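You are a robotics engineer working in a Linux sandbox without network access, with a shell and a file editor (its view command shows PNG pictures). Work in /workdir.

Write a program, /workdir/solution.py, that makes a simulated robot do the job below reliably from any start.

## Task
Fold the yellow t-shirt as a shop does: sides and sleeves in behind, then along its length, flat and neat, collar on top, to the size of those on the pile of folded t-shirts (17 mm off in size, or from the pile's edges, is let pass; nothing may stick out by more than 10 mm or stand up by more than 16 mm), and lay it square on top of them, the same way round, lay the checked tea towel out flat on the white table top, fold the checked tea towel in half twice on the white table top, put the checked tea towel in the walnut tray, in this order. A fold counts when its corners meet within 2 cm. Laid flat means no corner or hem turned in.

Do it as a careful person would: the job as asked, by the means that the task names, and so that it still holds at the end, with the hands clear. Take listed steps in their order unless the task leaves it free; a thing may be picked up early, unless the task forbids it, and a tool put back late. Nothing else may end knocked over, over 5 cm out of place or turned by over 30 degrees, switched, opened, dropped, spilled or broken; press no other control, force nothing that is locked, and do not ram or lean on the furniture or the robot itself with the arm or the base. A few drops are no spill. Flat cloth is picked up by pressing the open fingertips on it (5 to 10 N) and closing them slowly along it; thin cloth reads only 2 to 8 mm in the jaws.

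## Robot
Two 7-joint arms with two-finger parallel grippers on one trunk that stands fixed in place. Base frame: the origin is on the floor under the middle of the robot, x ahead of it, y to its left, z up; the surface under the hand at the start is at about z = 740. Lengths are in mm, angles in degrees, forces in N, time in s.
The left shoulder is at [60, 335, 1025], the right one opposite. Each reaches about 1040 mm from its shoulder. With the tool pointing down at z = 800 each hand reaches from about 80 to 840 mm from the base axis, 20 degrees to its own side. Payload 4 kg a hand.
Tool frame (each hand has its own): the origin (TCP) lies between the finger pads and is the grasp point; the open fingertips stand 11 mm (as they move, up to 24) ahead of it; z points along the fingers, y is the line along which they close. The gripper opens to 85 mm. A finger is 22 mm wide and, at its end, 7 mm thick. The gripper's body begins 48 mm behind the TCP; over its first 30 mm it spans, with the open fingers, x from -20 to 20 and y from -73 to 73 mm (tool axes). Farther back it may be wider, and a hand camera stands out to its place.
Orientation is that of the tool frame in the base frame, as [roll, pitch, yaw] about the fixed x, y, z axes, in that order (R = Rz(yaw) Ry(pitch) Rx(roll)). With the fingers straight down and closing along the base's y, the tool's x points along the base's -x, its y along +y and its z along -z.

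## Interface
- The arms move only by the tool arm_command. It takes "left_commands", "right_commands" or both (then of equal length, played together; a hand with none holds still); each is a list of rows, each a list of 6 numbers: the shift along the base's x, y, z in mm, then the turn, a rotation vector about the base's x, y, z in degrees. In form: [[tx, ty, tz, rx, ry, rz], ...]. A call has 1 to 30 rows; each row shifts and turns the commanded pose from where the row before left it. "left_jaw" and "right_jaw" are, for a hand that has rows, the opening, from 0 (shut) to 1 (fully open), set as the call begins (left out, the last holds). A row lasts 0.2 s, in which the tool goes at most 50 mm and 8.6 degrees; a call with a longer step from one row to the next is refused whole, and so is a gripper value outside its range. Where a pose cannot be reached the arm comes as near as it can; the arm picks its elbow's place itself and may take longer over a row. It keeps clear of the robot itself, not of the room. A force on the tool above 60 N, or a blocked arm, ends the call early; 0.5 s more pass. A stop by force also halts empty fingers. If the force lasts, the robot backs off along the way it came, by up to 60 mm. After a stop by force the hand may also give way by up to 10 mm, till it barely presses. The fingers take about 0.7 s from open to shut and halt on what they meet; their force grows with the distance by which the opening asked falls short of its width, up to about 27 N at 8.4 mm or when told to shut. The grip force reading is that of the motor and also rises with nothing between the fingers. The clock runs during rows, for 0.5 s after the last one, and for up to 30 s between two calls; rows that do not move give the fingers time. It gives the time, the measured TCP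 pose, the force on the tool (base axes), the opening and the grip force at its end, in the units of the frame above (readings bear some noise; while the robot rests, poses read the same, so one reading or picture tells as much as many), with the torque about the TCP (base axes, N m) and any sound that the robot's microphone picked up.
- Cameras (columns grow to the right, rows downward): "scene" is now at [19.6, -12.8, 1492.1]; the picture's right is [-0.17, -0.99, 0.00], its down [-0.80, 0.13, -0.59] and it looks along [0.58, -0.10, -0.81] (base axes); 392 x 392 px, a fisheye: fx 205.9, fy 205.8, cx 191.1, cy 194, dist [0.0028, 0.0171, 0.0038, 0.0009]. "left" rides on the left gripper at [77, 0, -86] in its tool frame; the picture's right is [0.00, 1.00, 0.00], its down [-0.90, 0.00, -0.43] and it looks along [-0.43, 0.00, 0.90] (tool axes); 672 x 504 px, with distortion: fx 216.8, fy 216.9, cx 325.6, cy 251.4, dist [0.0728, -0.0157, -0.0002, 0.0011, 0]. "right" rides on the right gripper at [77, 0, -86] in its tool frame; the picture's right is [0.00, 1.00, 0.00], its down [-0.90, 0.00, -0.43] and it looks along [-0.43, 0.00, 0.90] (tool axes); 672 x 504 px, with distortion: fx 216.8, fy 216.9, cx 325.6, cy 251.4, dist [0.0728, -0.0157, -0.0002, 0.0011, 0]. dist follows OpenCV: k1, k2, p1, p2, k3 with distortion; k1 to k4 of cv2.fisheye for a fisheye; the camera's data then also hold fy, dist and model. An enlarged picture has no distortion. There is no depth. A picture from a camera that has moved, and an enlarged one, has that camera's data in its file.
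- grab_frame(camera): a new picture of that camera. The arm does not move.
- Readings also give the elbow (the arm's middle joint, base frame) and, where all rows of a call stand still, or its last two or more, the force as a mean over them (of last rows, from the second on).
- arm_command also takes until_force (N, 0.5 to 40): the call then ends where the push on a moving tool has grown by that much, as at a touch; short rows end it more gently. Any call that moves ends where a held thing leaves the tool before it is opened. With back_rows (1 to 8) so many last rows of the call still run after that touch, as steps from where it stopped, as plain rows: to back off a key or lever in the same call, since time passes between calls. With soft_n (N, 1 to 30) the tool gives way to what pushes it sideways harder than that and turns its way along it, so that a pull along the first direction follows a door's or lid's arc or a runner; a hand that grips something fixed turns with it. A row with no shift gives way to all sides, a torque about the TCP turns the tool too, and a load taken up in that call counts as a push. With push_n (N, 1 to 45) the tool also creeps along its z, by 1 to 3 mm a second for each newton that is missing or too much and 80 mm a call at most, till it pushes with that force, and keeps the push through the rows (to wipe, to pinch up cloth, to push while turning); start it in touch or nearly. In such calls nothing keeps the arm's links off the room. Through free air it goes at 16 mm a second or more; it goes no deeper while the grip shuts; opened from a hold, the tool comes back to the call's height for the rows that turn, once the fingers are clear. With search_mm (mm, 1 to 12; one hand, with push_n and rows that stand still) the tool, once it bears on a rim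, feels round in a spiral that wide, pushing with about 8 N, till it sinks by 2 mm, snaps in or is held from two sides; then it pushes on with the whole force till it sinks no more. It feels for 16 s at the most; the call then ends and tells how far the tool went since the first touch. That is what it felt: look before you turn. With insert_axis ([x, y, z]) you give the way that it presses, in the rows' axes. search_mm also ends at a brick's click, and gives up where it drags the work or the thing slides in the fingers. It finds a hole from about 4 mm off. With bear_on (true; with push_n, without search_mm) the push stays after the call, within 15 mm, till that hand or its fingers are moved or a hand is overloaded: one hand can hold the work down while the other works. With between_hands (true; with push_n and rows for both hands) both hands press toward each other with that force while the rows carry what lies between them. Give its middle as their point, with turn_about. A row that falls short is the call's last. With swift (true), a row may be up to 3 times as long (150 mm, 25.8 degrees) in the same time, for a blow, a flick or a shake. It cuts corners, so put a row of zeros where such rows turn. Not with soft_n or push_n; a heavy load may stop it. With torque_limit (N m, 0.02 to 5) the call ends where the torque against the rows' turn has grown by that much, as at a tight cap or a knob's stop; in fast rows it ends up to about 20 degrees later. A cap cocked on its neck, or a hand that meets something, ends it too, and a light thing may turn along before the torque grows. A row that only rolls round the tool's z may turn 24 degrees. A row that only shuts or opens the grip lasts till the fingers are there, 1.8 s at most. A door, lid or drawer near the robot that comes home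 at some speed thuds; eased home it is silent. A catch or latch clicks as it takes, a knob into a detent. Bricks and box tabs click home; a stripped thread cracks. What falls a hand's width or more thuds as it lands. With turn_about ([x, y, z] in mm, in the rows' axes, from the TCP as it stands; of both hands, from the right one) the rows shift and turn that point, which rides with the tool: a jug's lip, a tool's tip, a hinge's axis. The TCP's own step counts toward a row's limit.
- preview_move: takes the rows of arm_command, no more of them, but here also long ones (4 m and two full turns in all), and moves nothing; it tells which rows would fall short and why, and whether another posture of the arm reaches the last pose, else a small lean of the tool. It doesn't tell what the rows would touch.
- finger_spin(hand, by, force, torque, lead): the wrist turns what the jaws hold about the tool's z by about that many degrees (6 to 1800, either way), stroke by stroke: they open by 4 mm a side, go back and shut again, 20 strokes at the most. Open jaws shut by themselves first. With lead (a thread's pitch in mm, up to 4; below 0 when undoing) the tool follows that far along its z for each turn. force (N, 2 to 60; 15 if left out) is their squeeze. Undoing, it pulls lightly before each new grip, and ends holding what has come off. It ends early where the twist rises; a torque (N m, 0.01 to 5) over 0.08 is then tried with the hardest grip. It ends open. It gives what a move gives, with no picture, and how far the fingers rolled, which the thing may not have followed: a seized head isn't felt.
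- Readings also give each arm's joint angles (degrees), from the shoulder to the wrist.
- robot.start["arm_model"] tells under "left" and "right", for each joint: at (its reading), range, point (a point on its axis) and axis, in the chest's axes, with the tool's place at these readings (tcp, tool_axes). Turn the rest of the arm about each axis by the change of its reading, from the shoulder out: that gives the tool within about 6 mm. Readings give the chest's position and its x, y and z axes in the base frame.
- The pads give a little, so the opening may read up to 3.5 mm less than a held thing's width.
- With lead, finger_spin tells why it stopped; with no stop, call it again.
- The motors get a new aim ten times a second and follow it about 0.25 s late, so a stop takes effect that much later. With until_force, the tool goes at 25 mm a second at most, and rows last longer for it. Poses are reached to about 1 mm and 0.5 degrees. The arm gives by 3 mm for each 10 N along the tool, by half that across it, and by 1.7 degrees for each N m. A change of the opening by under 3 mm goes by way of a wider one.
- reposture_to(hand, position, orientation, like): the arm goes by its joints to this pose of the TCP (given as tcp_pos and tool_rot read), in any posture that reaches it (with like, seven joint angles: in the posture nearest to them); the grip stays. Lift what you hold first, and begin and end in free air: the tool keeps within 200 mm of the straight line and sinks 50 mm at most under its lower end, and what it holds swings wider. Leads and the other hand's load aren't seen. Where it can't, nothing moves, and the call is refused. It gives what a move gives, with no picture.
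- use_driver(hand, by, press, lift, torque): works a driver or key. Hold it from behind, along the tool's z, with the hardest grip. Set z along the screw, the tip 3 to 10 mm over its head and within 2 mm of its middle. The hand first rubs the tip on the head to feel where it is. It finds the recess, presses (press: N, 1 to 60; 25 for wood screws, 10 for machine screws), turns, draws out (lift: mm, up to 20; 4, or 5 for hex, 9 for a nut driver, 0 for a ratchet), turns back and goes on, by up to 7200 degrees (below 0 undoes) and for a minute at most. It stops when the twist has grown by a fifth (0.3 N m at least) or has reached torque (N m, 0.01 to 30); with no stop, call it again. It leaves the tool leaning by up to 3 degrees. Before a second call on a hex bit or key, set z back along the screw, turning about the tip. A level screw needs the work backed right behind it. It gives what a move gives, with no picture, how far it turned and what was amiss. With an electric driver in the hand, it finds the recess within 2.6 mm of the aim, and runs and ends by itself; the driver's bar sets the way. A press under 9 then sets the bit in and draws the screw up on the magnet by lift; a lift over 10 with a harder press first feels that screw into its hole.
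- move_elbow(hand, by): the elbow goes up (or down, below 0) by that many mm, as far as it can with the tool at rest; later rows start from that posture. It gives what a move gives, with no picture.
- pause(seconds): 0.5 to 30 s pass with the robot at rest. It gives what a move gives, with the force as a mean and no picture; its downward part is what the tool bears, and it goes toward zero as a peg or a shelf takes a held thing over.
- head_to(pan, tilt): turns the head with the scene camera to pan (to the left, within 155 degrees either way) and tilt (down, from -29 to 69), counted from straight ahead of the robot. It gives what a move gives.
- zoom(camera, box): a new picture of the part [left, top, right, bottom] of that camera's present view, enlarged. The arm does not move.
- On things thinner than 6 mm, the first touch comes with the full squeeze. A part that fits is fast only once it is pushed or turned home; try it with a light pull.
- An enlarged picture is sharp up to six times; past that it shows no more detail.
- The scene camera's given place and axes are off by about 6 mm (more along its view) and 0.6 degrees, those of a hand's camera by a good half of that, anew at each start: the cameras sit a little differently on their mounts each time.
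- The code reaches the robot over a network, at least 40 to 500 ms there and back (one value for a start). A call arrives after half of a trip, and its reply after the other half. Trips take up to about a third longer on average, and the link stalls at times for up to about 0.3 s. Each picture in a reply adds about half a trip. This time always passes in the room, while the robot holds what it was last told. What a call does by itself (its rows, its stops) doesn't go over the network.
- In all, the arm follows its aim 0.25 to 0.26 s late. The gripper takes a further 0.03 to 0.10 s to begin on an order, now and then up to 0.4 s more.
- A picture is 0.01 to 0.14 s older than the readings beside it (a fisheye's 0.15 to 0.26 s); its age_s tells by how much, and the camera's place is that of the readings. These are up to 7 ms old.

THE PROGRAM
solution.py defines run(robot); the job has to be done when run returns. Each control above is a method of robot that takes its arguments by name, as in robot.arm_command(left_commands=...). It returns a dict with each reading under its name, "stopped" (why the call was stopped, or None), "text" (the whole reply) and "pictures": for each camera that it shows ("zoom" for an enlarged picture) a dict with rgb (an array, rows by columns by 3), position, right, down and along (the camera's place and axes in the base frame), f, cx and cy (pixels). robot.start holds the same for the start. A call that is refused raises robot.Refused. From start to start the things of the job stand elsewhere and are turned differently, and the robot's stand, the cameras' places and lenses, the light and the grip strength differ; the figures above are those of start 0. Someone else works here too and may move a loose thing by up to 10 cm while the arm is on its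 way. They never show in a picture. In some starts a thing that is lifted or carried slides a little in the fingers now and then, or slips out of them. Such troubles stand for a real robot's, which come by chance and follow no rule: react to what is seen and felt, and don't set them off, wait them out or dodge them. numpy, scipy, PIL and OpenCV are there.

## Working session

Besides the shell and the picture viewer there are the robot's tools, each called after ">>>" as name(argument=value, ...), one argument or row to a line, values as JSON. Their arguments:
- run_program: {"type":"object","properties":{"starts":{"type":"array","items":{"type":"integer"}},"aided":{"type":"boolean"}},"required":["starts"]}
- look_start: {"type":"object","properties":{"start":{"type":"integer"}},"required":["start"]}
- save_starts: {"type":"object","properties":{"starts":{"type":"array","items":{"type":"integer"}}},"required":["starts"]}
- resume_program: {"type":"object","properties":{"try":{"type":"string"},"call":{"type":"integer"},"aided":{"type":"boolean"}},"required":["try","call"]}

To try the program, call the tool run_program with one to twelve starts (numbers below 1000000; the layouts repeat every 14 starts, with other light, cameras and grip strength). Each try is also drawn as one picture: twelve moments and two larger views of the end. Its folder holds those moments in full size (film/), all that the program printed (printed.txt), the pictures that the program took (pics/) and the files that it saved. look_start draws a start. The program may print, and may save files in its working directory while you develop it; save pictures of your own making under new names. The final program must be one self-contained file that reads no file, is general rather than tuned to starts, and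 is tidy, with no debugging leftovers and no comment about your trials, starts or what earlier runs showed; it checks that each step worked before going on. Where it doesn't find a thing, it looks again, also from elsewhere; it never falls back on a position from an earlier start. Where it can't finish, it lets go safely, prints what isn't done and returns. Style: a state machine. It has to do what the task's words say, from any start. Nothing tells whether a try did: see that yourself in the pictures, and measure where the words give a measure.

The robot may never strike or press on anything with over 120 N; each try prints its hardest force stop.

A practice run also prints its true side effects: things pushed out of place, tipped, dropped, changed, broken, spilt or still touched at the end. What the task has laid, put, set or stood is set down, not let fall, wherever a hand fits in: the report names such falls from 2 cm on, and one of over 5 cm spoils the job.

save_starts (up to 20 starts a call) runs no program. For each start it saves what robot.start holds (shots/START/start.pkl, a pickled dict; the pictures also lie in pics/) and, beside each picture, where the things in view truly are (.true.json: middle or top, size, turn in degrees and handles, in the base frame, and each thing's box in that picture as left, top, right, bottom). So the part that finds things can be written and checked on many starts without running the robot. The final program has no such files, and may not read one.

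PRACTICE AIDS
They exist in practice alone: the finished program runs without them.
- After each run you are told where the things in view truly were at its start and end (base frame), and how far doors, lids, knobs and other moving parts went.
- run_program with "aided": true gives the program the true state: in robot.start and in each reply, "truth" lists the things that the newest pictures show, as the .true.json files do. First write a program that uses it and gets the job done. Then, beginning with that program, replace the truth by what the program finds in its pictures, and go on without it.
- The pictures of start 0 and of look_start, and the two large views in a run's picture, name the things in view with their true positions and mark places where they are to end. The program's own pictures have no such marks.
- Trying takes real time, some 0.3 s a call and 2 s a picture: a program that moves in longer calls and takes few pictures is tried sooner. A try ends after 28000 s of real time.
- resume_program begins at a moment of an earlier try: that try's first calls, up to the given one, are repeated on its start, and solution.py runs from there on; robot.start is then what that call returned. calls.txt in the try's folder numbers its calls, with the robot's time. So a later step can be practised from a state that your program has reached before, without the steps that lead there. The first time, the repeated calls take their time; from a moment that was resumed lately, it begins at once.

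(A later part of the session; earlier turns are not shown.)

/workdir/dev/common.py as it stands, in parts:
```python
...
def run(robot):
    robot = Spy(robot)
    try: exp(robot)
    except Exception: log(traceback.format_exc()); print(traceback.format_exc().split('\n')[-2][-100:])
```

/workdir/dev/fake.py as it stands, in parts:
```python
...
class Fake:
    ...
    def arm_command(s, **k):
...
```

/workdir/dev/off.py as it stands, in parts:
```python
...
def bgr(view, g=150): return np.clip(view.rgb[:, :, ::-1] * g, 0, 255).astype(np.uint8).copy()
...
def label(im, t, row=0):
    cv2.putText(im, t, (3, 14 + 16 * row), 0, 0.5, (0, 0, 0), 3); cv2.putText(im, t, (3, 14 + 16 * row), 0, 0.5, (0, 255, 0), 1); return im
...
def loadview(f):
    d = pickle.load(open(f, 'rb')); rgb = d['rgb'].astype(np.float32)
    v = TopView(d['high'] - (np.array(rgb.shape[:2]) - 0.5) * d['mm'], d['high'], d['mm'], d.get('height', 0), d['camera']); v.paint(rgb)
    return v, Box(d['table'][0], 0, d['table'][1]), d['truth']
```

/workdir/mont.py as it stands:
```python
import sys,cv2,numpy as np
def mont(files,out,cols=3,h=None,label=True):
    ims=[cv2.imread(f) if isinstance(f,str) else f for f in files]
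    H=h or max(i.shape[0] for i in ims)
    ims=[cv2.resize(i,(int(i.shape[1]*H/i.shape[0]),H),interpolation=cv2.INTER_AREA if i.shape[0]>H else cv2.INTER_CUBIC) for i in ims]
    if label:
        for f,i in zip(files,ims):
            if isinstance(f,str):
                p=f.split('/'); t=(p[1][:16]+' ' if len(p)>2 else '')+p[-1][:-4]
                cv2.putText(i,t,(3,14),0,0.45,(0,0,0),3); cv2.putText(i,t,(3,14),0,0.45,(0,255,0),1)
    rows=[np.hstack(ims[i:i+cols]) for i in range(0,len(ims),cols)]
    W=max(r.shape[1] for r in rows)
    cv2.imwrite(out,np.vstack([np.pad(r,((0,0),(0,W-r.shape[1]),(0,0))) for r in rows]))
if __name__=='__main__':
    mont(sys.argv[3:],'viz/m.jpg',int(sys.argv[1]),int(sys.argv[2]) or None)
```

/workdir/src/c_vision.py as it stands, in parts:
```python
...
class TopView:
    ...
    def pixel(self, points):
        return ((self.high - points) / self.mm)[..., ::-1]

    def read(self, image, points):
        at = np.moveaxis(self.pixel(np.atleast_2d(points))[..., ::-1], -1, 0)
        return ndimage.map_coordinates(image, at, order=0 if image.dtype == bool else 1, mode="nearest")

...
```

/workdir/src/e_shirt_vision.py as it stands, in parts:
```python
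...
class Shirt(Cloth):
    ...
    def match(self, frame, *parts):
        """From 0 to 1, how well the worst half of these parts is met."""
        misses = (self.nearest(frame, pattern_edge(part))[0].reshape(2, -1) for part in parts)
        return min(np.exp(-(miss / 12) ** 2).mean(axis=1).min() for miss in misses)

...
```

View /workdir/viz/m1.jpg

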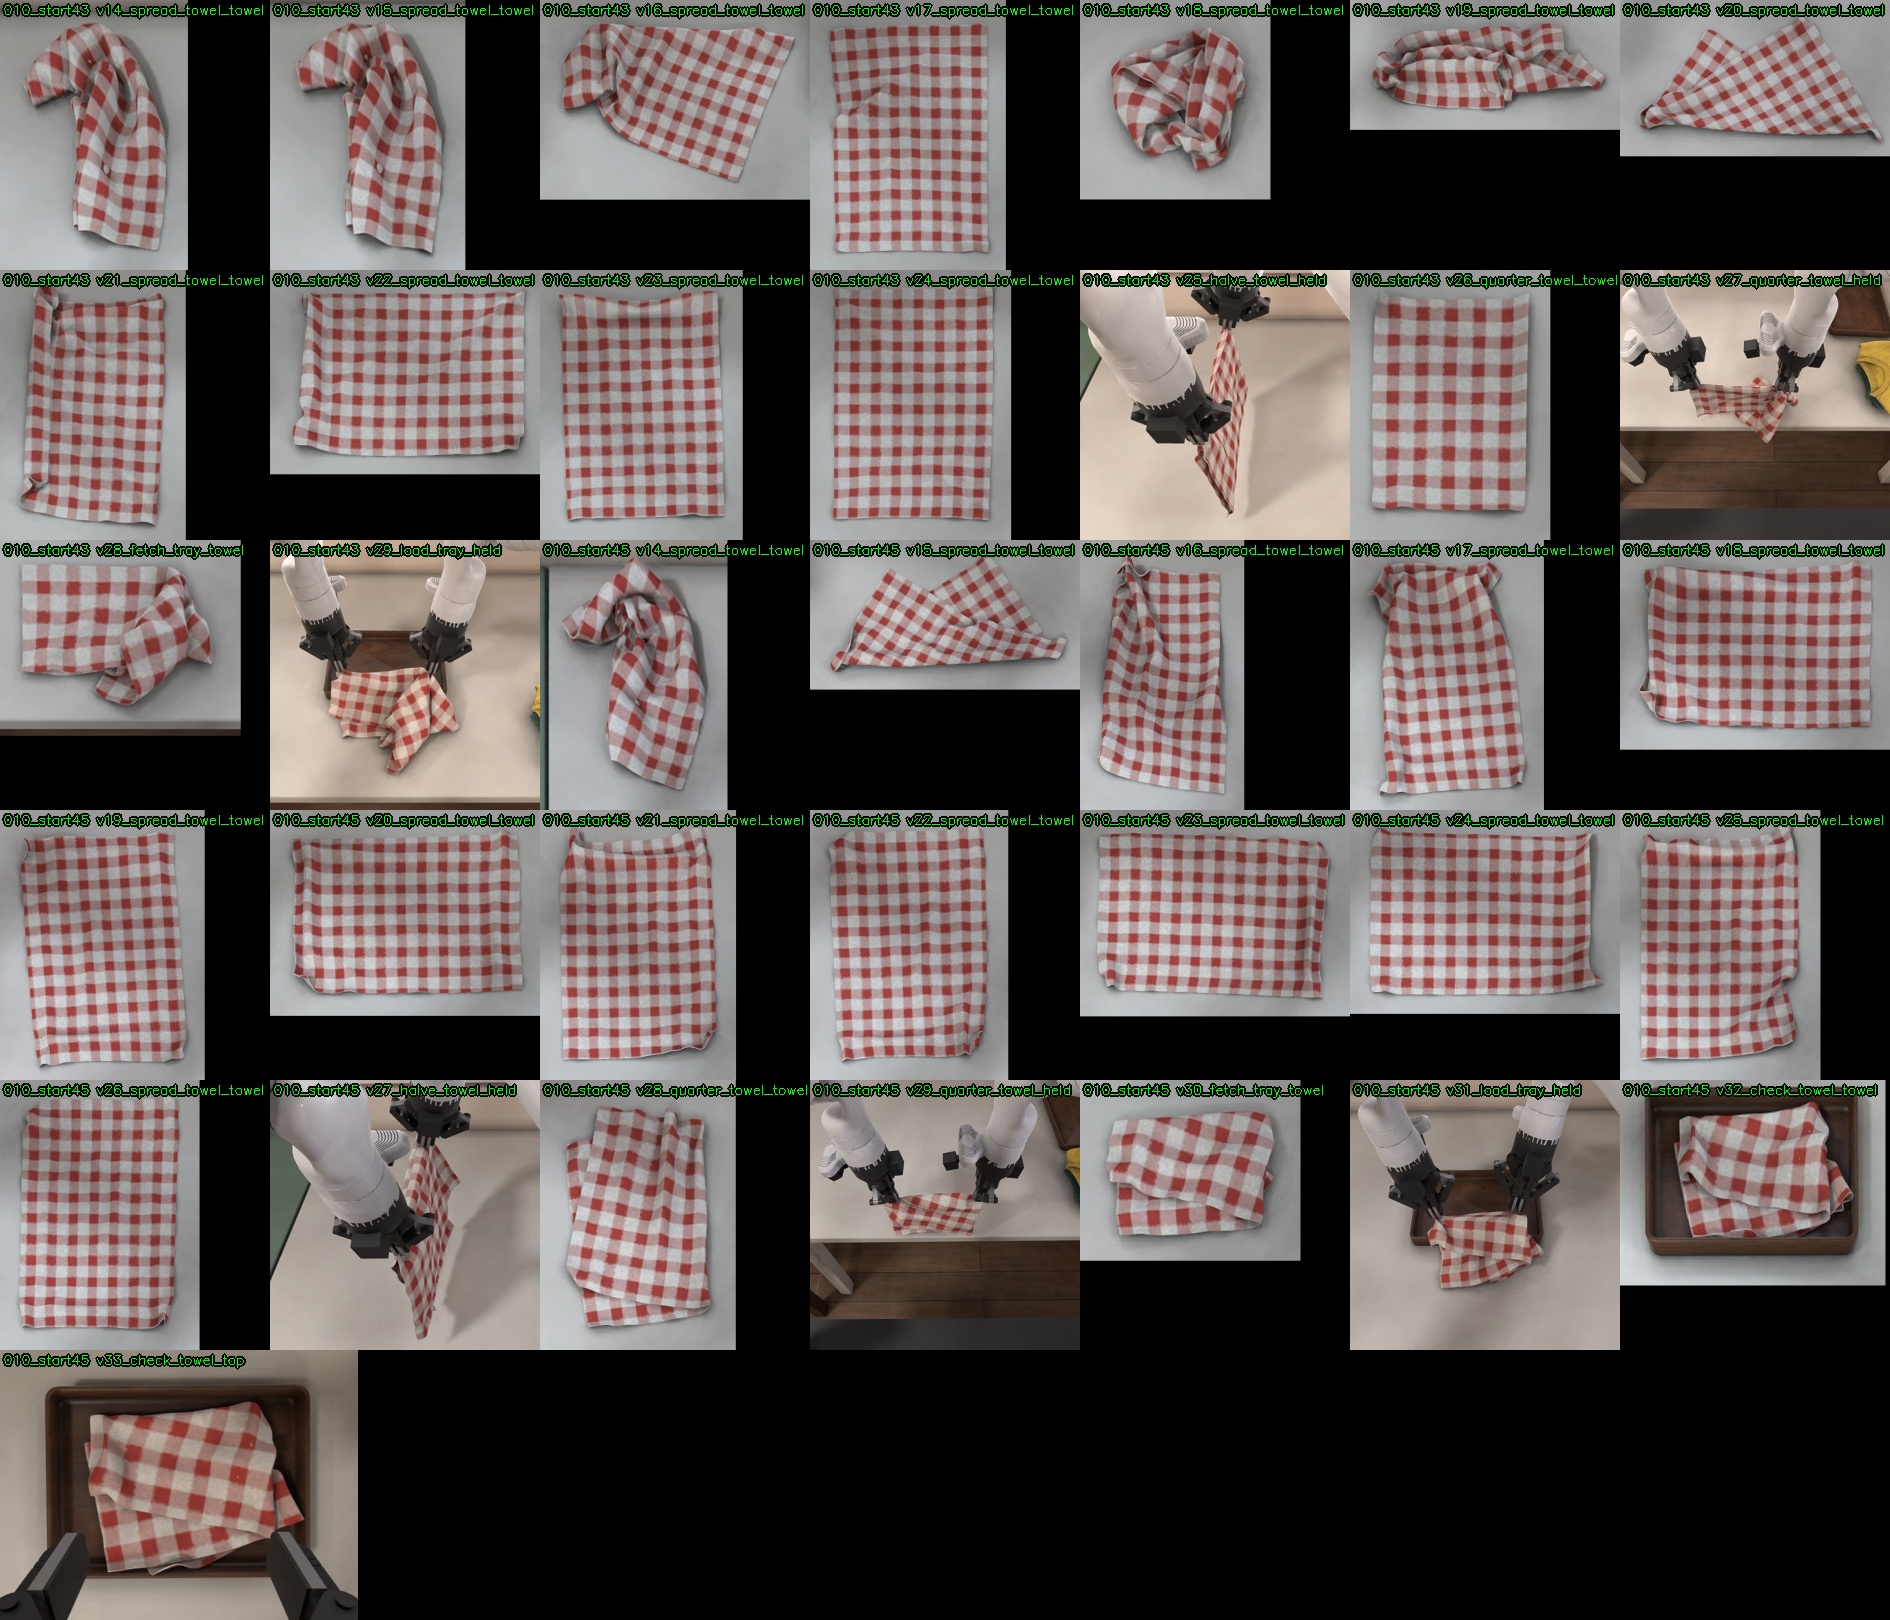

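View /workdir/viz/m.jpg

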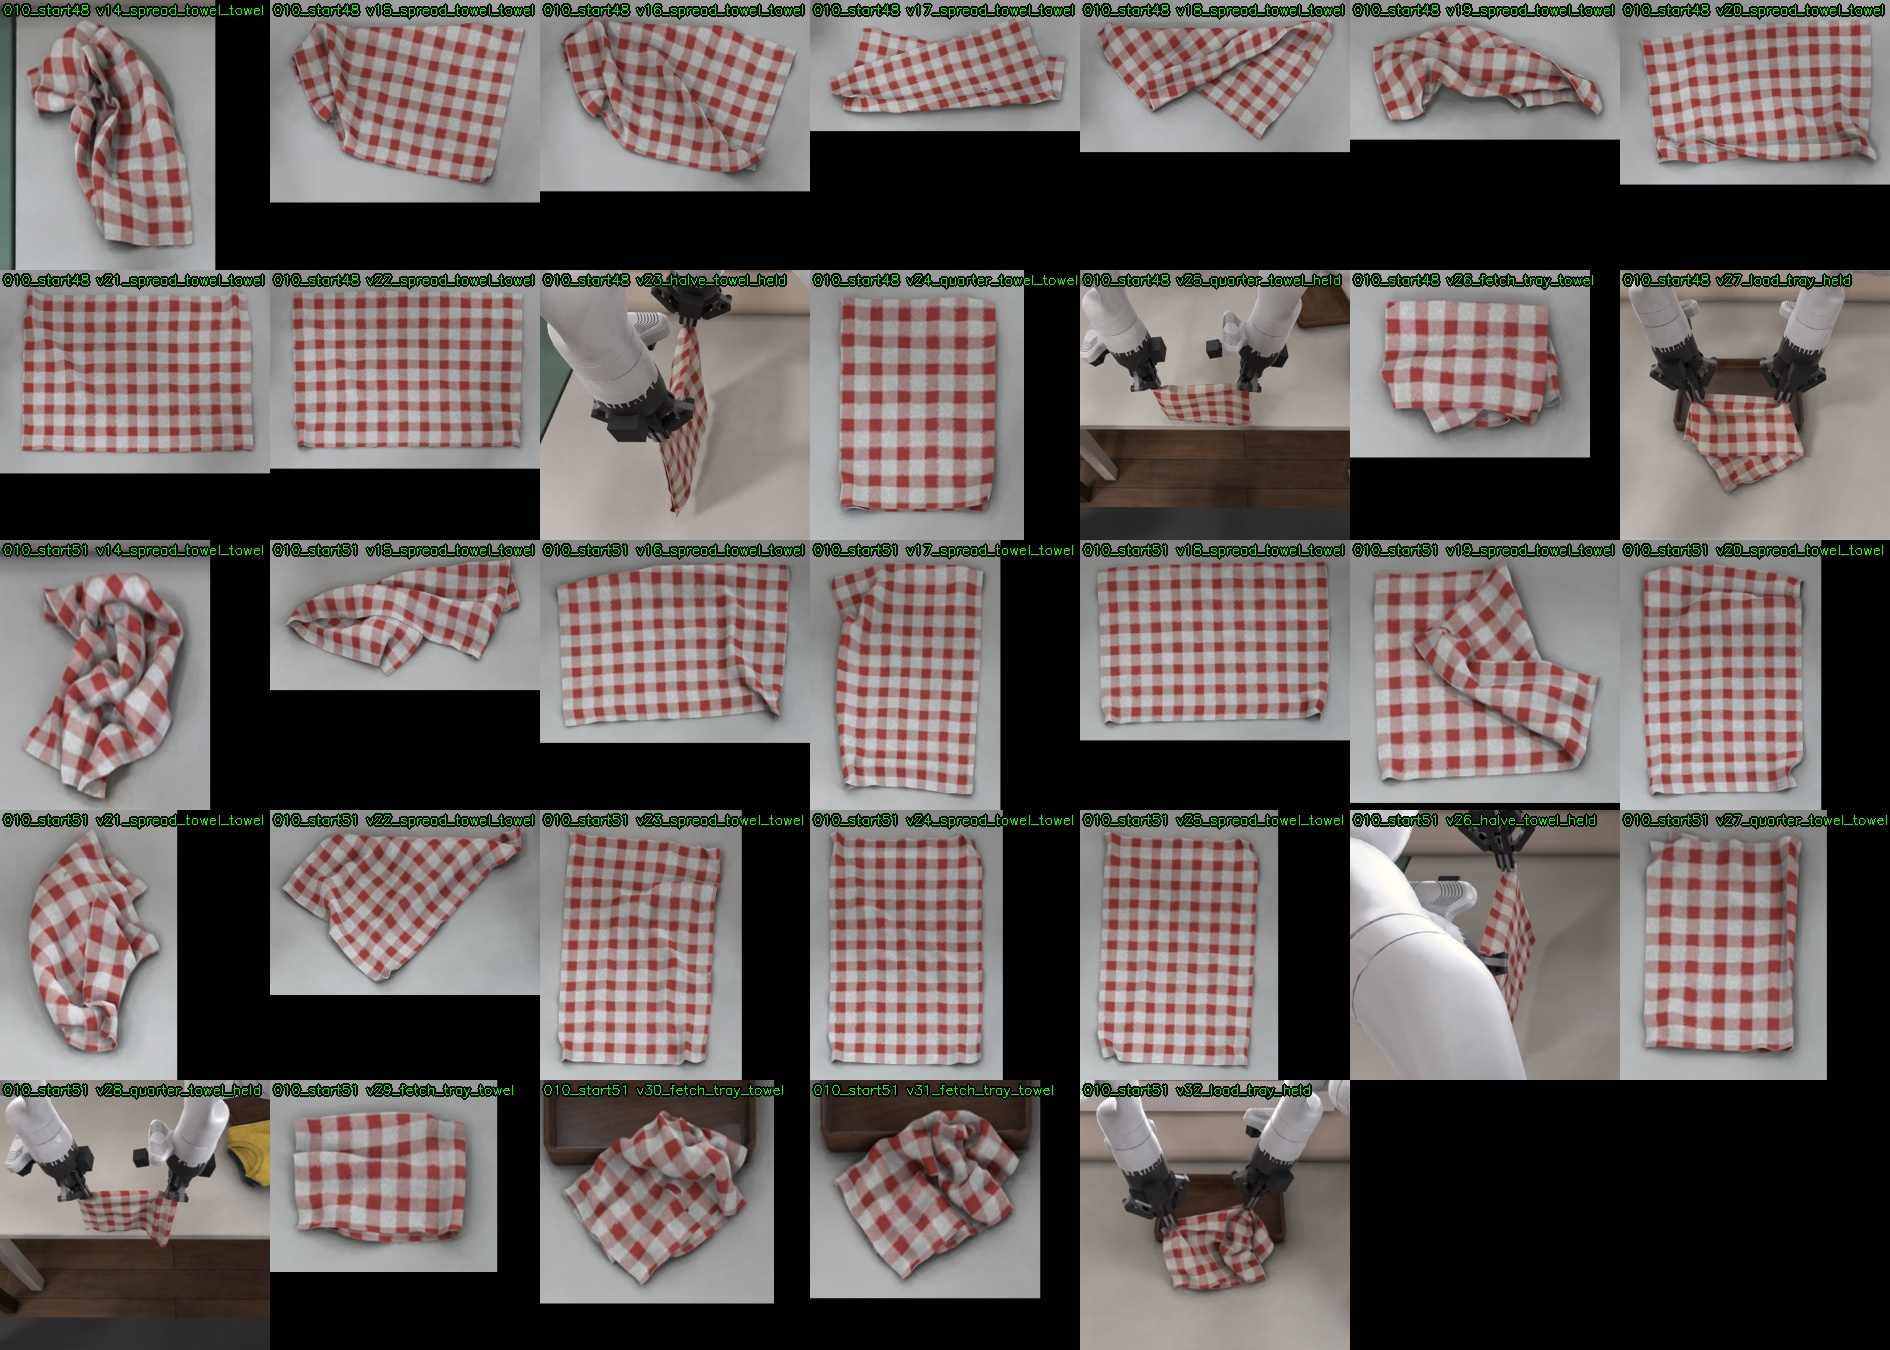

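```bash
cd /workdir; cat > dev/t8.py <<'E'
exec(open('dev/off.py').read())
ims=[]
def corner(run,k,i):
    f=glob.glob(f'runs/{run}/v{k:02d}*.pkl')[0]; v,t,T=loadview(f); c=np.array(T['own_corners'][i]); im=bgr(v,160)
    im=np.pad(im,((70,70),(70,70),(0,0))); q=np.round(v.pixel(c[:2])).astype(int)+70
    im=cv2.resize(im[q[1]-60:q[1]+60,q[0]-60:q[0]+60],None,fx=2.2,fy=2.2,interpolation=cv2.INTER_CUBIC); cv2.circle(im,(132,132),2,(255,0,0),-1)
    return label(im,f'{run[-2:]} v{k} c{i} z{c[2]-740:.0f}')
for k in range(25,31): ims.append(corner('010_start42',k,3))
for k in range(17,23): ims.append(corner('010_start45',k,3))
for k,i in ((21,0),(21,3),(22,0),(22,3),(22,1),(22,2)): ims.append(corner('010_start48',k,i))
for k,i in ((18,1),(18,2),(18,3),(24,0),(24,2),(24,3)): ims.append(corner('010_start51',k,i))
mont(ims,'viz/m.jpg',6)
E
python3 dev/t8.py; for s in 43 45 48 51; do echo == $s; awk '/STATE halve_towel/{p=1} p' runs/010_start$s/log.txt | grep -E -A2 "STATE|_jaw': 0.0" | grep -E "STATE (halve|quarter|load)|      [lr] " | sed 's/q\[.*//; s/call.*//; s/  */ /g' | awk '{if($1=="STATE")printf "\n%s: ",$2; else printf "%s %s %s | ",$1,$(NF-1),$NF}'; done
```

```text
== 43

halve_towel: l w2.5 g15 | r w0.1 g10 | r w3.4 g0 | r w0.0 g31 | r w2.4 g38 | 
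quarter_towel: l w30.9 g0 | l w2.3 g16 | r w1.8 g28 | l w30.2 g0 | r w6.1 g37 | 
load_tray: l w1.1 g38 | r w1.4 g37 | l w29.9 g0 | == 45

halve_towel: l w2.0 g38 | r w2.1 g11 | r w2.9 g1 | r w1.8 g37 | 
quarter_towel: l w29.9 g0 | 
quarter_towel: l w3.1 g10 | r w5.3 g4 | l w3.6 g4 | r w2.2 g33 | l w3.6 g4 | r w2.2 g33 | l w3.6 g4 | l w3.6 g4 | l w30.0 g0 | r w6.2 g37 | 
load_tray: l w2.0 g37 | r w7.1 g5 | r w2.8 g0 | r w0.1 g31 | r w6.3 g22 | l w30.0 g0 | l w85.3 g0 | r w6.7 g38 | r w20.1 g0 | == 48

halve_towel: l w2.4 g36 | r w2.4 g36 | 
quarter_towel: l w30.3 g0 | l w2.6 g8 | r w3.4 g36 | l w2.6 g2 | l w1.4 g36 | l w29.9 g0 | r w6.1 g35 | 
load_tray: l w0.0 g29 | r w9.3 g35 | l w10.2 g33 | l w30.4 g0 | == 51

halve_towel: l w0.0 g15 | r w2.3 g6 | r w3.1 g0 | r w1.9 g22 | l w3.0 g9 | l w3.6 g1 | l w2.2 g22 | 
quarter_towel: l w30.3 g0 | l w0.1 g18 | r w2.4 g22 | l w5.0 g4 | l w6.0 g0 | l w2.6 g16 | l w29.9 g0 | r w6.0 g21 | 
load_tray: l w6.6 g14 | r w2.9 g22 | l w5.0 g5 | l w5.0 g5 | l w5.0 g4 | l w5.0 g5 | l w8.1 g22 | 
load_tray: l w0.0 g18 | r w7.4 g15 | l w0.0 g0 | l w5.9 g21 | 
load_tray: l w4.8 g22 | r w5.7 g22 | l w30.3 g0 | 
```

View /workdir/viz/m.jpg

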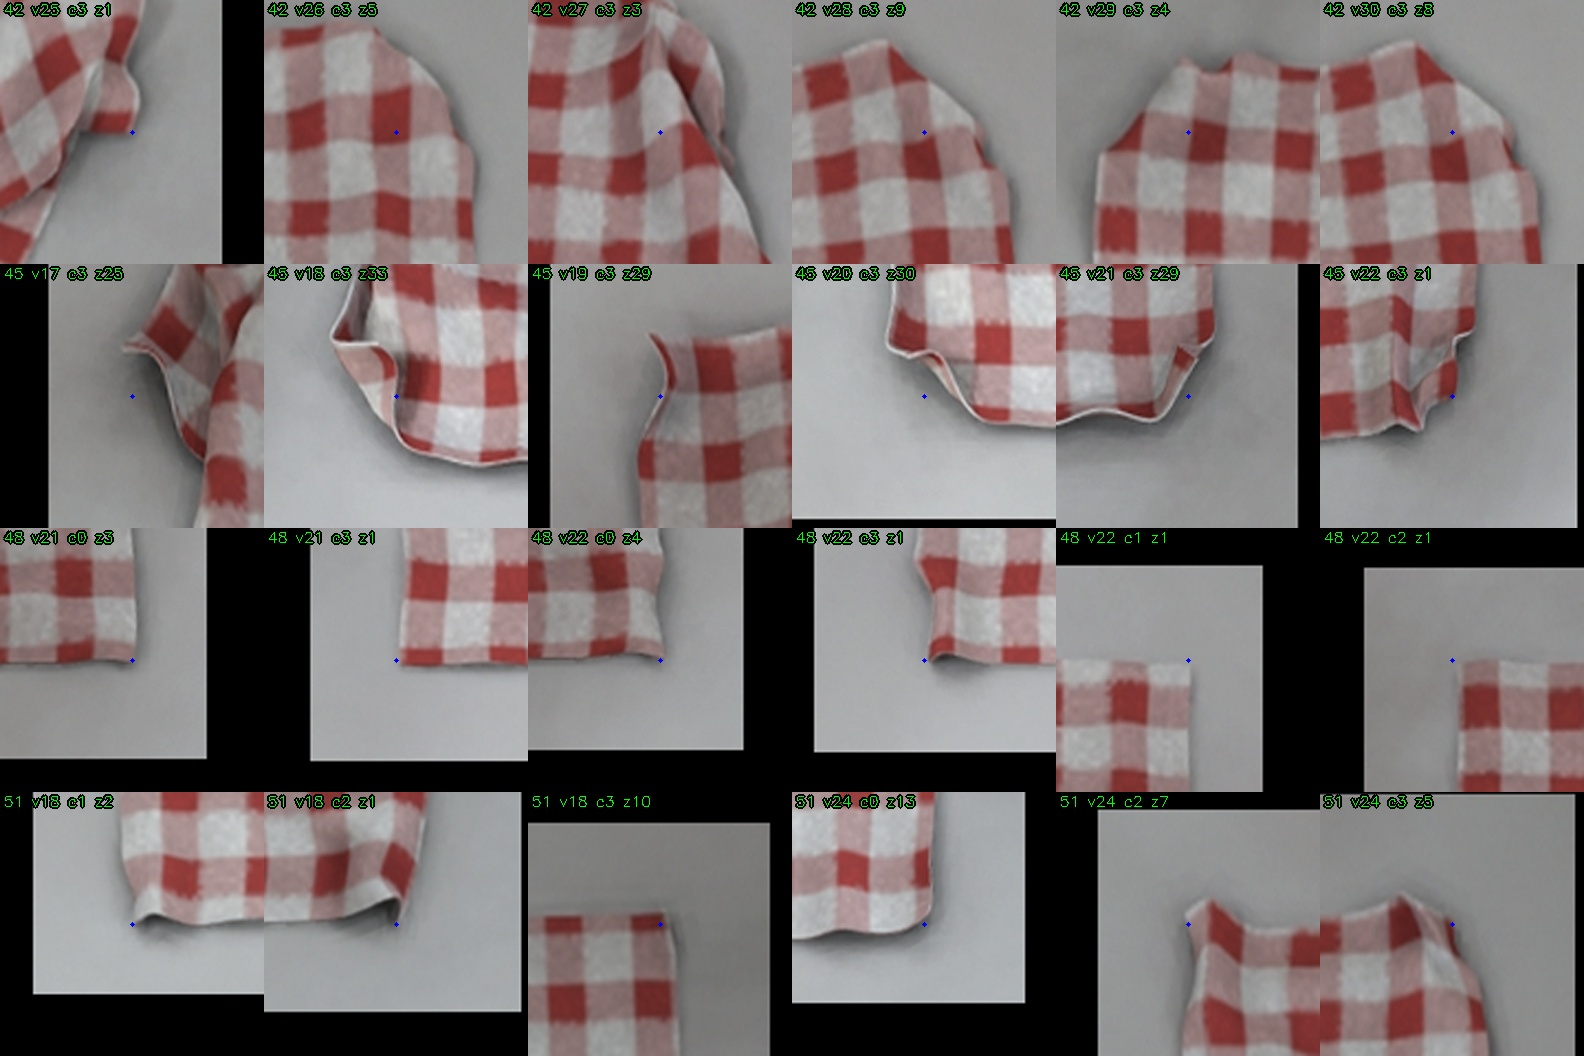

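```bash
cd /workdir; cat > dev/w.py <<'E'
import re,sys,glob
for f in sys.argv[1:]:
    L=open(f).read().split('\n'); st='';out=[];cur=None
    i=0
    for i,l in enumerate(L):
        if l.startswith('STATE'): st=l.split()[1]; cur=None
        m=re.match(r'\d+ arm_command.* rows (\d+) (.*)',l)
        if m:
            if 'push_n' in m[2] and "_jaw': 0.0" in m[2]: cur=1
            elif cur and 'jaw' not in m[2] and 'push' not in m[2] and int(m[1])>3:
                ws=[re.search(r' w([\d.]+)',x)[1] for x in L[i+1:i+3] if x.startswith('      ') and ' w' in x]
                if all(float(w)<20 for w in ws): out.append((st,'/'.join(ws))); cur=None
    s='';p=''
    for a,b in out: s+=(' |'+a.replace('fold_','').replace('spread_','')+' ' if a!=p else ' ')+b; p=a
    print(f.split('/')[1][-2:],s)
E
python3 dev/w.py runs/010_start*/log.txt; grep -n "shirt" runs/010_start48/printed.txt | head -3; awk '/STATE quarter_towel/{p=1} p' runs/010_start48/log.txt | grep -v -E "zoom|head_to|preview" | sed 's/q\[.*//' | head -50 | cut -c1-200
```

```text
42  |shirt 6.3 4.2/3.7 2.3/3.1 |first_side 3.4/3.6 |second_side 4.4/3.8 |onto_pile 5.4/4.5 |towel 3.3/2.0 3.0/3.0 2.4/3.4 2.1/2.0 2.5/2.5 2.0/2.2 1.4/1.7 2.6/2.4 2.1 3.2/1.4 3.5/1.9 2.3/2.3 2.1/1.5 2.4/2.4 2.9/1.9 2.1/2.6 2.8/3.0
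43  |shirt 5.9 4.0/4.1 2.4/3.2 |first_side 3.2/3.0 |second_side 3.4/3.4 |onto_pile 4.9/4.9 |towel 1.1/2.1 1.9/1.9 2.5/0.1 4.2 3.8/2.5 3.3/2.0 2.5/2.1 1.9/1.9 2.6/2.2 |halve_towel 2.5/2.4 |quarter_towel 2.3/1.8 |load_tray 1.1/1.4
44  |shirt 5.1 2.6/4.8 2.1/3.1 |first_side 3.6/2.8 |second_side 4.5/3.7 |onto_pile 5.5/4.7 |towel 1.9 2.9/3.0 2.0/1.6 3.5/1.7 1.9/2.1 2.2/2.4 2.0/2.0 2.4/2.4 3.2/3.2 2.8/3.5 3.2 2.7/3.2 3.2/3.5 2.4/1.6 3.8/1.3 2.0/3.0
45  |shirt 5.7 3.8/4.4 3.1/2.9 |first_side 3.1/3.4 |second_side 3.1/3.4 |onto_pile 4.2/4.6 |towel 4.1/2.0 4.1/2.4 3.5/2.3 2.7/2.4 2.5/2.3 1.5/2.6 2.0/2.0 2.4/2.5 2.3/2.2 1.8/2.4 1.7/1.7 2.5/3.3 |halve_towel 2.0/1.8 |quarter_towel 3.6/2.2 |load_tray 2.0/3.8
46  |shirt 5.5 3.4/4.9 2.3/3.8 |first_side 3.6/3.0 |second_side 3.1/4.3 |onto_pile 5.4/5.2 |towel 1.3/2.3 2.0/2.1 2.8/2.3 2.4/2.6 3.2/0.0 6.8 4.1/2.6 2.6/3.2 1.7/3.7 2.0/3.5 2.0/4.8
47  |shirt 6.1 3.6/4.6 2.4/4.3 |first_side 3.8/3.2 |second_side 3.3/3.9 |onto_pile 3.2/4.2 |towel 3.0 3.4/2.4 2.4/2.2 1.7/3.1 2.6/1.9 3.5/2.2 2.8/2.0 2.3/1.9 2.2/2.8 2.3/2.1 3.6 2.5/3.3 2.6/2.0 3.2/3.2 2.3/2.9 3.1/2.2 3.0/3.3 3.0/3.0 3.2 3.1/2.4
48  |shirt 5.2 4.7/4.2 2.2/3.2 |first_side 3.0/3.0 |second_side 3.1/3.5 |onto_pile 3.1/5.4 |towel 1.6/2.2 2.6/0.0 3.2/2.1 2.4/2.7 2.7 1.8/2.5 2.3/2.4 2.3/2.2 |halve_towel 2.4/2.4 |quarter_towel 1.4/3.4 |load_tray 10.2/6.8
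49  |shirt 5.8 3.8/4.3 2.0/2.6 |first_side 3.5/3.0 |second_side 3.2/3.9 |onto_pile 6.2/5.4 |towel 1.9 2.6/2.5 2.3/2.4 3.3/2.0 3.0/2.0 2.4/2.4 2.2/1.8 2.6/2.0 2.2 2.3/2.6 2.6/2.3 2.0/2.4 2.5/2.0 2.5/2.0
50  |shirt 4.1 4.2/5.3 2.0/3.2 |first_side 3.6/3.7 |second_side 3.3/3.5
51  |shirt 5.9 4.0/5.1 3.0/3.4 |first_side 3.7/3.2 |second_side 3.4/3.5 |onto_pile 5.8/5.0 |towel 2.5 1.9/2.3 2.3/1.9 2.3/2.3 0.0/2.1 2.3/2.5 2.2/0.0 2.1/1.8 2.3/2.4 2.4/3.0 2.5/2.3 |halve_towel 2.2/1.9 |quarter_towel 2.6/2.4 |load_tray 2.8/2.4 2.7/1.7
52  |shirt 4.1 4.2/4.2 2.4/3.3 |first_side 3.4/2.9 |second_side 3.3/3.7 |onto_pile 3.7/3.3 |towel 2.4/2.0 2.1/1.9 2.4/2.5 3.6/2.3 2.2/1.7 1.5/2.0 2.1/2.3 1.5/1.6 2.2/2.5 2.2 1.8/2.5 3.5/2.2 2.5/2.6 2.3/2.6 2.6 3.2/3.6
53  |shirt 6.4 2.9/3.8 2.5/4.0 |first_side 4.3/3.3 |second_side 3.5/4.5 |onto_pile 3.2/3.4 |towel 2.9 3.9/3.4 2.0/2.1 2.7/1.7 1.7/2.0 2.3/2.0 3.2/2.9 1.0/3.1 3.1 2.1/2.5 2.1/2.8 2.4/2.1 1.3 1.6/1.9 2.9/1.6
STATE quarter_towel call 338 sim 693.5 real 2438
339 arm_command real 4.2 (2442) sim 698.0 rows 14  
      l [379.7, 520.8, 1021.0] F[1.4, -0.7, 0.8] w30.3 g0 
      r [378.3, -516.4, 1018.1] F[-0.4, -0.1, 0.1] w30.4 g0 
PIC 24 call 341
   T checke {'own_corners': [[416, 130, 749], [713, 131, 742], [718, 135, 743], [423, 135, 746]], 'lies_open': 0.51, 'top_z': 756, 'corners': [[416, 130, 749], [421, -70, 743], [716, -82, 741], [718, 
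NOTE folded? [-1, -3] [5, 0] [[-8, -7], [-11, -14]] [8, 11, -1, 6]
343 arm_command real 3.3 (2449) sim 703.6 rows 11 {'left_jaw': 0.42, 'right_jaw': 0.42} 
      l [562.9, 125.5, 894.3] F[0.5, -0.5, 0.1] w36.7 g0 
      r [567.2, -67.0, 893.3] F[-0.5, -0.7, 0.0] w36.3 g0 
344 arm_command real 2.9 (2452) sim 705.2 rows 4  
      l [563.3, 122.9, 766.8] F[-1.6, 0.1, 3.7] w36.7 g0 
      r [563.8, -67.7, 765.8] F[0.7, -0.4, 3.1] w36.3 g0 
345 arm_command real 5.1 (2457) sim 706.7 rows 3 {'push_n': 7.0} 
      l [563.7, 122.7, 766.6] F[-1.4, 0.2, 5.4] w36.7 g1 
      r [564.3, -67.5, 765.6] F[-0.9, -1.0, 6.0] w36.3 g1 
346 arm_command real 24.4 (2482) sim 712.5 rows 1 {'left_jaw': 0.0, 'right_jaw': 0.0, 'push_n': 7.0} 
      l [564.6, 121.7, 768.0] F[1.7, -0.3, 6.4] w2.6 g8 
      r [564.1, -66.1, 767.2] F[-0.5, -0.4, 6.6] w3.4 g36 
347 arm_command real 6.6 (2488) sim 714.0 rows 1 {'left_jaw': 0.04} 
      l [564.6, 121.6, 768.2] F[0.1, -0.3, 1.7] w2.6 g2 
348 arm_command real 8.4 (2497) sim 716.0 rows 1 {'left_jaw': 0.0} 
      l [564.7, 121.5, 768.2] F[0.2, -0.3, 1.4] w1.4 g36 
349 arm_command real 27.1 (2524) sim 720.1 rows 13  
      l [366.3, 126.3, 931.4] F[-0.2, 0.0, -0.1] w1.4 g36 
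      r [365.0, -67.2, 932.8] F[-0.2, 0.0, -0.0] w3.4 g36 
PIC 25 call 350
   T checke {'own_corners': [[409, 64, 741], [447, 40, 743], [393, 126, 765], [370, 112, 766]], 'lies_open': 0.13, 'top_z': 923, 'corners': [[330, -87, 797], [378, -86, 806], [393, 126, 765], [364, 13
351 arm_command real 24.6 (2552) sim 723.9 rows 11  
      l [552.8, 126.2, 767.3] F[-0.3, -0.4, 3.8] w2.1 g35 
      r [554.1, -65.8, 768.0] F[0.0, -0.1, 2.3] w3.5 g36 
352 arm_command real 4.0 (2556) sim 725.2 rows 2 {'left_jaw': 0.35, 'right_jaw': 0.35} 
      l [552.7, 126.3, 772.9] F[0.6, 0.6, 0.9] w29.8 g0 
      r [554.3, -66.2, 774.3] F[0.5, -0.4, -0.2] w29.6 g0 
353 arm_command real 3.1 (2559) sim 726.8 rows 4  
      l [573.0, 128.8, 876.4] F[-0.2, -0.4, -0.7] w29.9 g0 
      r [574.0, -66.8, 877.0] F[0.2, -0.2, -0.2] w29.6 g0 
STATE fetch_tray call 353 sim 726.8 real 2559
354 arm_command real 3.7 (2562) sim 731.2 rows 13  
      l [380.1, 520.8, 1018.5] F[-0.3, -0.1, 0.0] w29.9 g0 
      r [378.9, -521.0, 1018.3] F[-0.4, -0.3, 0.6] w29.6 g0 
PIC 26 call 356
   T checke {'own_corners': [[407, 69, 741], [469, 47, 741], [456, 130, 761], [429, 114, 741]], 'lies_open': 0.27, 'top_z': 772, 'corners': [[420, 121, 751], [429, -98, 761], [550, -82, 757], [559, 12
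NOTE folded? [7, 12] [19, 21] [[-31, 1], [-7, -12]] [18, 24, 5, 5]
FAULT towel fold
361 arm_command real 2.7 (2572) sim 737.6 rows 12 {'right_jaw': 0.31} 
      r [691.4, -377.1, 803.2] F[0.2, -0.3, 1.3] w25.5 g0 
362 arm_command real 2.1 (2574) sim 740.4 rows 6 {'until_force': 5} 
      r [690.8, -378.2, 776.1] F[-0.8, 0.2, -0.4] w25.5 g0 
363 arm_command real 1.5 (2576) sim 741.8 rows 1 {'right_jaw': 0.0} 
```

```bash
cd /workdir; cat src/d_towel_vision.py src/a_geometry.py
```

```text
# ---------------------------------------------------------------- reading the towel

def towel_mask(view, table):
    """Red and pink checks, and the white ones that lie between them."""
    red = view.opened(red_checks(view) & (table.beyond(view.points) < 60), 1.5)
    tinted = (view.warmth > 0.14) & (view.yellowness < 0.55 * view.warmth)
    tinted &= view.grown(red, 1.3 * CHECK) & (view.value > 0.45) | view.grown(red, 3 * CHECK) & (view.value > 0.75)
    half = round(0.68 * CHECK / view.mm)
    padded = np.pad(view.opened(tinted, 1).astype(np.uint8), half + 1)
    bridged = padded.copy()
    for angle in range(0, 180, 10):
        line = np.zeros((2 * half + 1, 2 * half + 1), np.uint8)
        end = np.round(half * ray(angle)).astype(int)
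        cv2.line(line, (half - end).tolist(), (half + end).tolist(), 1)
        bridged |= cv2.morphologyEx(padded, cv2.MORPH_CLOSE, line | line[::-1, ::-1])
    return main_patch(bridged[half + 1:-half - 1, half + 1:-half - 1] > 0, red)


def with_white_hems(view, mask, table):
    """The mask, grown to the smoothest line along which the brightness steps down to the table."""
    border = view.outline(view.closed(mask, 6), 1.5)
    normals = unit(ndimage.gaussian_filter1d(outward(border), 4, axis=0, mode="wrap"))
    offsets = np.arange(-3, 15, 0.5)

    def across(shift):
        return border[:, None] + (offsets + shift)[:, None] * normals[:, None]

    red = np.log(view.blurred(view.rgb[..., 0], 0.7) + 0.05)
    step = np.clip(view.read(red, across(-1.5)) - view.read(red, across(1.5)), 0, 0.25)
    score = step * (table.beyond(across(5)) < 0) - 0.002 * abs(offsets)
    score -= np.clip(view.read(view.warmth, across(3)) - 0.1, 0, 0.2)
    bend = 0.03 * abs(offsets - offsets[:, None])
    totals = [score[0]]
    for row in score[1:]:
        totals.append(row + (totals[-1] - bend).max(axis=1))
    chosen = [totals[-1].argmax()]
    for total in totals[-2::-1]:
        chosen.append((total - bend[chosen[-1]]).argmax())
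    return view.filled(border + (offsets[chosen[::-1], None] - view.mm) * normals)


class Cloth:
    """A cloth as it is seen lying on the table."""

    STEP = 2.0

    def __init__(self, view, mask, near_height=1.0, far_height=2.0):
        self.view, self.mask = view, mask
        self.border = view.footprint(mask, near_height, far_height)
        self.area = cv2.contourArea(self.border.astype(np.float32))
        self.centre = view.points[mask].mean(axis=0)

    def extreme(self, direction):
        return self.border[(self.border @ direction).argmax()]

    def closest(self, point):
        return self.border[norm(self.border - point).argmin()]

    def inward(self, point, radius=45.0):
        """Direction from a point of the outline into the cloth."""
        cloth = self.view.points[self.mask]
        near = cloth[norm(cloth - point) < radius]
        return unit((near.mean(axis=0) if len(near) else self.centre) - point)

    def tip_grip(self, tip, depth):
        """(point, yaw) for a pinch across a tip of the outline."""
        inward = self.inward(tip)
        return tip + depth * inward, heading(inward)

    def crossing(self, frame, aside):
        """Where the cloth begins and ends on a line that runs along a frame's heading."""
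        local = frame.local(self.border)
        along = local[abs(local[:, 1] - aside) < 6, 0]
        if not len(along):
            raise Setback("the cloth is not where it is to be folded")
        return along.min(), along.max()


class Towel(Cloth):
    """Its hems run with the checks, so they can be told from most folds."""

    def __init__(self, view, mask, table, thickness=2.0):
        super().__init__(view, with_white_hems(view, mask, table), thickness / 3, thickness)
        down, right = np.gradient(view.blurred(np.sqrt(np.clip(view.warmth, 0.02, 1)), 1.5))
        slope = (down + 1j * right) * ~view.grown(~self.mask, 4)
        weave = slope ** 4 / (abs(slope) ** 2 + 1e-12)
        self.weave = [view.blurred(part, 3) for part in (weave.real, weave.imag, abs(weave))]
        self.box = fit_box(self.border)
        self.corners = np.array([self.extreme(ray(self.box.angle + a)) for a in (45, 135, 225, 315)])

    def along(self, index, mm):
        """The point that far along the outline from one of its points."""
        return self.border[(index + np.round(np.divide(mm, self.STEP)).astype(int)) % len(self.border)]

    def tips(self):
        """Indices of the points at which the outline turns sharply."""
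        index = np.arange(len(self.border))
        turn = sum(wrap(heading(self.along(index, mm) - self.border) - heading(self.border - self.along(index, -mm)))
                   for mm in (16, 32, 48)) / 3
        return index[(turn == ndimage.maximum_filter1d(turn, 41, mode="wrap")) & (turn > 28)]

    def with_checks(self, start, end):
        """1 where the checks just inside a stretch of the outline run along it, 0 where they run askew."""
        strip = np.linspace(start, end, 40)[:, None] + np.arange(4, 30, 3)[:, None] * left_of(unit(end - start))
        real, imaginary, total = (self.view.read(part, strip).sum() for part in self.weave)
        askew = wrap(heading([real, imaginary]) / 4 - heading(end - start), 90)
        return np.exp(-(askew / 12) ** 2) * min(1.0, np.hypot(real, imaginary) / (0.14 * total + 1e-9))

    def corner_likeness(self, tip):
        a, b, c, d = self.along(tip, [-70, -14, 14, 70])
        square = np.exp(-((wrap(heading(d - c) - heading(b - a)) - 90) / 28) ** 2)
        return square * min(self.with_checks(a, b), self.with_checks(c, d))

    def hem_likeness(self, first, last):
        """From 0 to 1, how much the outline from one tip to another is straight and runs with the checks."""
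        start, end = self.border[[first, last]]
        between = np.roll(self.border, -first, axis=0)[:(last - first) % len(self.border) + 1]
        bulge = -Frame(start, heading(end - start)).local(between)[:, 1]
        thirds = between[np.linspace(0, len(between) - 1, 4).astype(int)]
        checks = np.mean([self.with_checks(*part) for part in itertools.pairwise(thirds)])
        return checks * np.exp(-(bulge.max() / 32) ** 2 - (bulge.min() / 55) ** 2)

    def hems(self):
        """(score, end, end) for the stretches that may be a whole hem, likeliest first."""
        corner = {tip: self.corner_likeness(tip) for tip in self.tips()}
        found = []
        for first, last in itertools.permutations(corner, 2):
            length = norm(self.border[first] - self.border[last])
            if 190 < length < TOWEL_SIZE[0] + 20:
                whole = np.exp(-(abs(length + 8 - TOWEL_SIZE).min() / 28) ** 2)
                ends = corner[first] + corner[last] + 0.7 * whole + length / 1400
                found.append((ends * self.hem_likeness(first, last), *self.border[[first, last]]))
        return sorted(found, key=lambda hem: -hem[0])

    def side_lengths(self):
        """Between the corners: a row of length and width for each pair of opposite sides."""
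        return norm(self.corners - np.roll(self.corners, -1, axis=0)).reshape(2, 2)

    def corner_losses(self):
        """How far the cloth falls short of each point at which two of its sides would meet."""
        local = self.box.local(self.border)
        lines = {}
        for axis, sign in itertools.product((0, 1), (1, -1)):
            side = local[(sign * local[:, axis] > 0) & (abs(local[:, 1 - axis]) < 0.33 * self.box.size[1 - axis])]
            lines[axis, sign] = np.polyfit(side[:, 1 - axis], side[:, axis], 1)
        losses = []
        for a, b in ((1, 1), (-1, 1), (-1, -1), (1, -1)):
            meet = np.linalg.solve([[1, -lines[0, a][0]], [-lines[1, b][0], 1]], [lines[0, a][1], lines[1, b][1]])
            losses.append(((meet - local) @ unit([a, b])).min())
        return np.array(losses)


"""Fold a crumpled t-shirt onto its pile; spread a tea towel, fold it and put it in a tray."""
import contextlib
import itertools
from collections import Counter

import cv2
import numpy as np
from scipy import ndimage, optimize
from scipy.spatial import cKDTree
from scipy.spatial.transform import Rotation

HANDS = ("left", "right")
SIDE = {"left": 1.0, "right": -1.0}
TABLE_DEPTH = 690.0
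CHECK = 21.0
TOWEL_SIZE = np.array([436.0, 294.0])
TRAY_HEIGHT, TRAY_FLOOR = 30.0, 6.0


class Setback(Exception):
    """A step did not work; the state machine lets go, looks again and retries."""


class OutOfReach(Setback):
    """A move was not begun, because the hands cannot make it."""


# ---------------------------------------------------------------- plane geometry

def norm(v):
    return np.linalg.norm(v, axis=-1)


def unit(v):
    v = np.asarray(v, float)
    return v / (norm(v)[..., None] + 1e-9)


def ray(degrees):
    a = np.radians(degrees)
    return np.stack([np.cos(a), np.sin(a)], axis=-1)


def heading(v):
    v = np.asarray(v, float)
    return np.degrees(np.arctan2(v[..., 1], v[..., 0]))


def wrap(degrees, period=360.0):
    return (degrees + period / 2) % period - period / 2


def left_of(v):
    return np.stack([-v[..., 1], v[..., 0]], axis=-1)


class Frame:
    """A place and a heading on the table."""

    def __init__(self, origin, angle):
        self.origin = np.array(origin[:2], float)
        self.angle = float(angle)
        self.axes = np.array([ray(self.angle), ray(self.angle + 90)])

    def world(self, points):
        return self.origin + np.asarray(points, float) @ self.axes

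    def local(self, points):
        return (np.asarray(points, float) - self.origin) @ self.axes.T

    def moved(self, along, aside=0.0, turn=0.0):
        return Frame(self.world([along, aside]), self.angle + turn)

    def toward(self, other, part):
        return Frame(self.origin + part * (other.origin - self.origin),
                     self.angle + part * wrap(other.angle - self.angle))


class Box(Frame):
    """A rectangle on the table; size[0] runs along its heading."""

    def __init__(self, origin, angle, size):
        super().__init__(origin, angle)
        self.size = np.array(size, float)

    def corners(self, margin=0.0):
        signs = np.array([[1, 1], [-1, 1], [-1, -1], [1, -1]])
        return self.world(signs * (self.size / 2 + margin))

    def beyond(self, points):
        """How far points lie outside the rectangle (negative inside)."""
        return (np.abs(self.local(points)) - self.size / 2).max(axis=-1)


def steered(start, goal, count=8):
    """Frames from one to another, each of which moves along its heading, forward or backward."""
    pull = norm(goal.origin - start.origin) / 3 * np.sign(start.local(goal.origin)[0])
    a, b, c, d = start.origin, start.world([pull, 0]), goal.world([-pull, 0]), goal.origin
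    t = np.linspace(0, 1, count + 1)[:, None]
    places = (1 - t) ** 3 * a + 3 * t * (1 - t) * ((1 - t) * b + t * c) + t ** 3 * d
    ways = (1 - t) ** 2 * (b - a) + 2 * t * (1 - t) * (c - b) + t ** 2 * (d - c)
    return [Frame(place, start.angle + wrap(heading(way * pull) - start.angle)) for place, way in zip(places, ways)]


def resample(polygon, step):
    """Evenly spaced points round a closed polygon."""
    loop = np.vstack([polygon, polygon[:1]])
    arc = np.r_[0, np.cumsum(norm(np.diff(loop, axis=0)))]
    at = np.linspace(0, arc[-1], max(8, round(arc[-1] / step)), endpoint=False)
    return np.c_[np.interp(at, arc, loop[:, 0]), np.interp(at, arc, loop[:, 1])]
```

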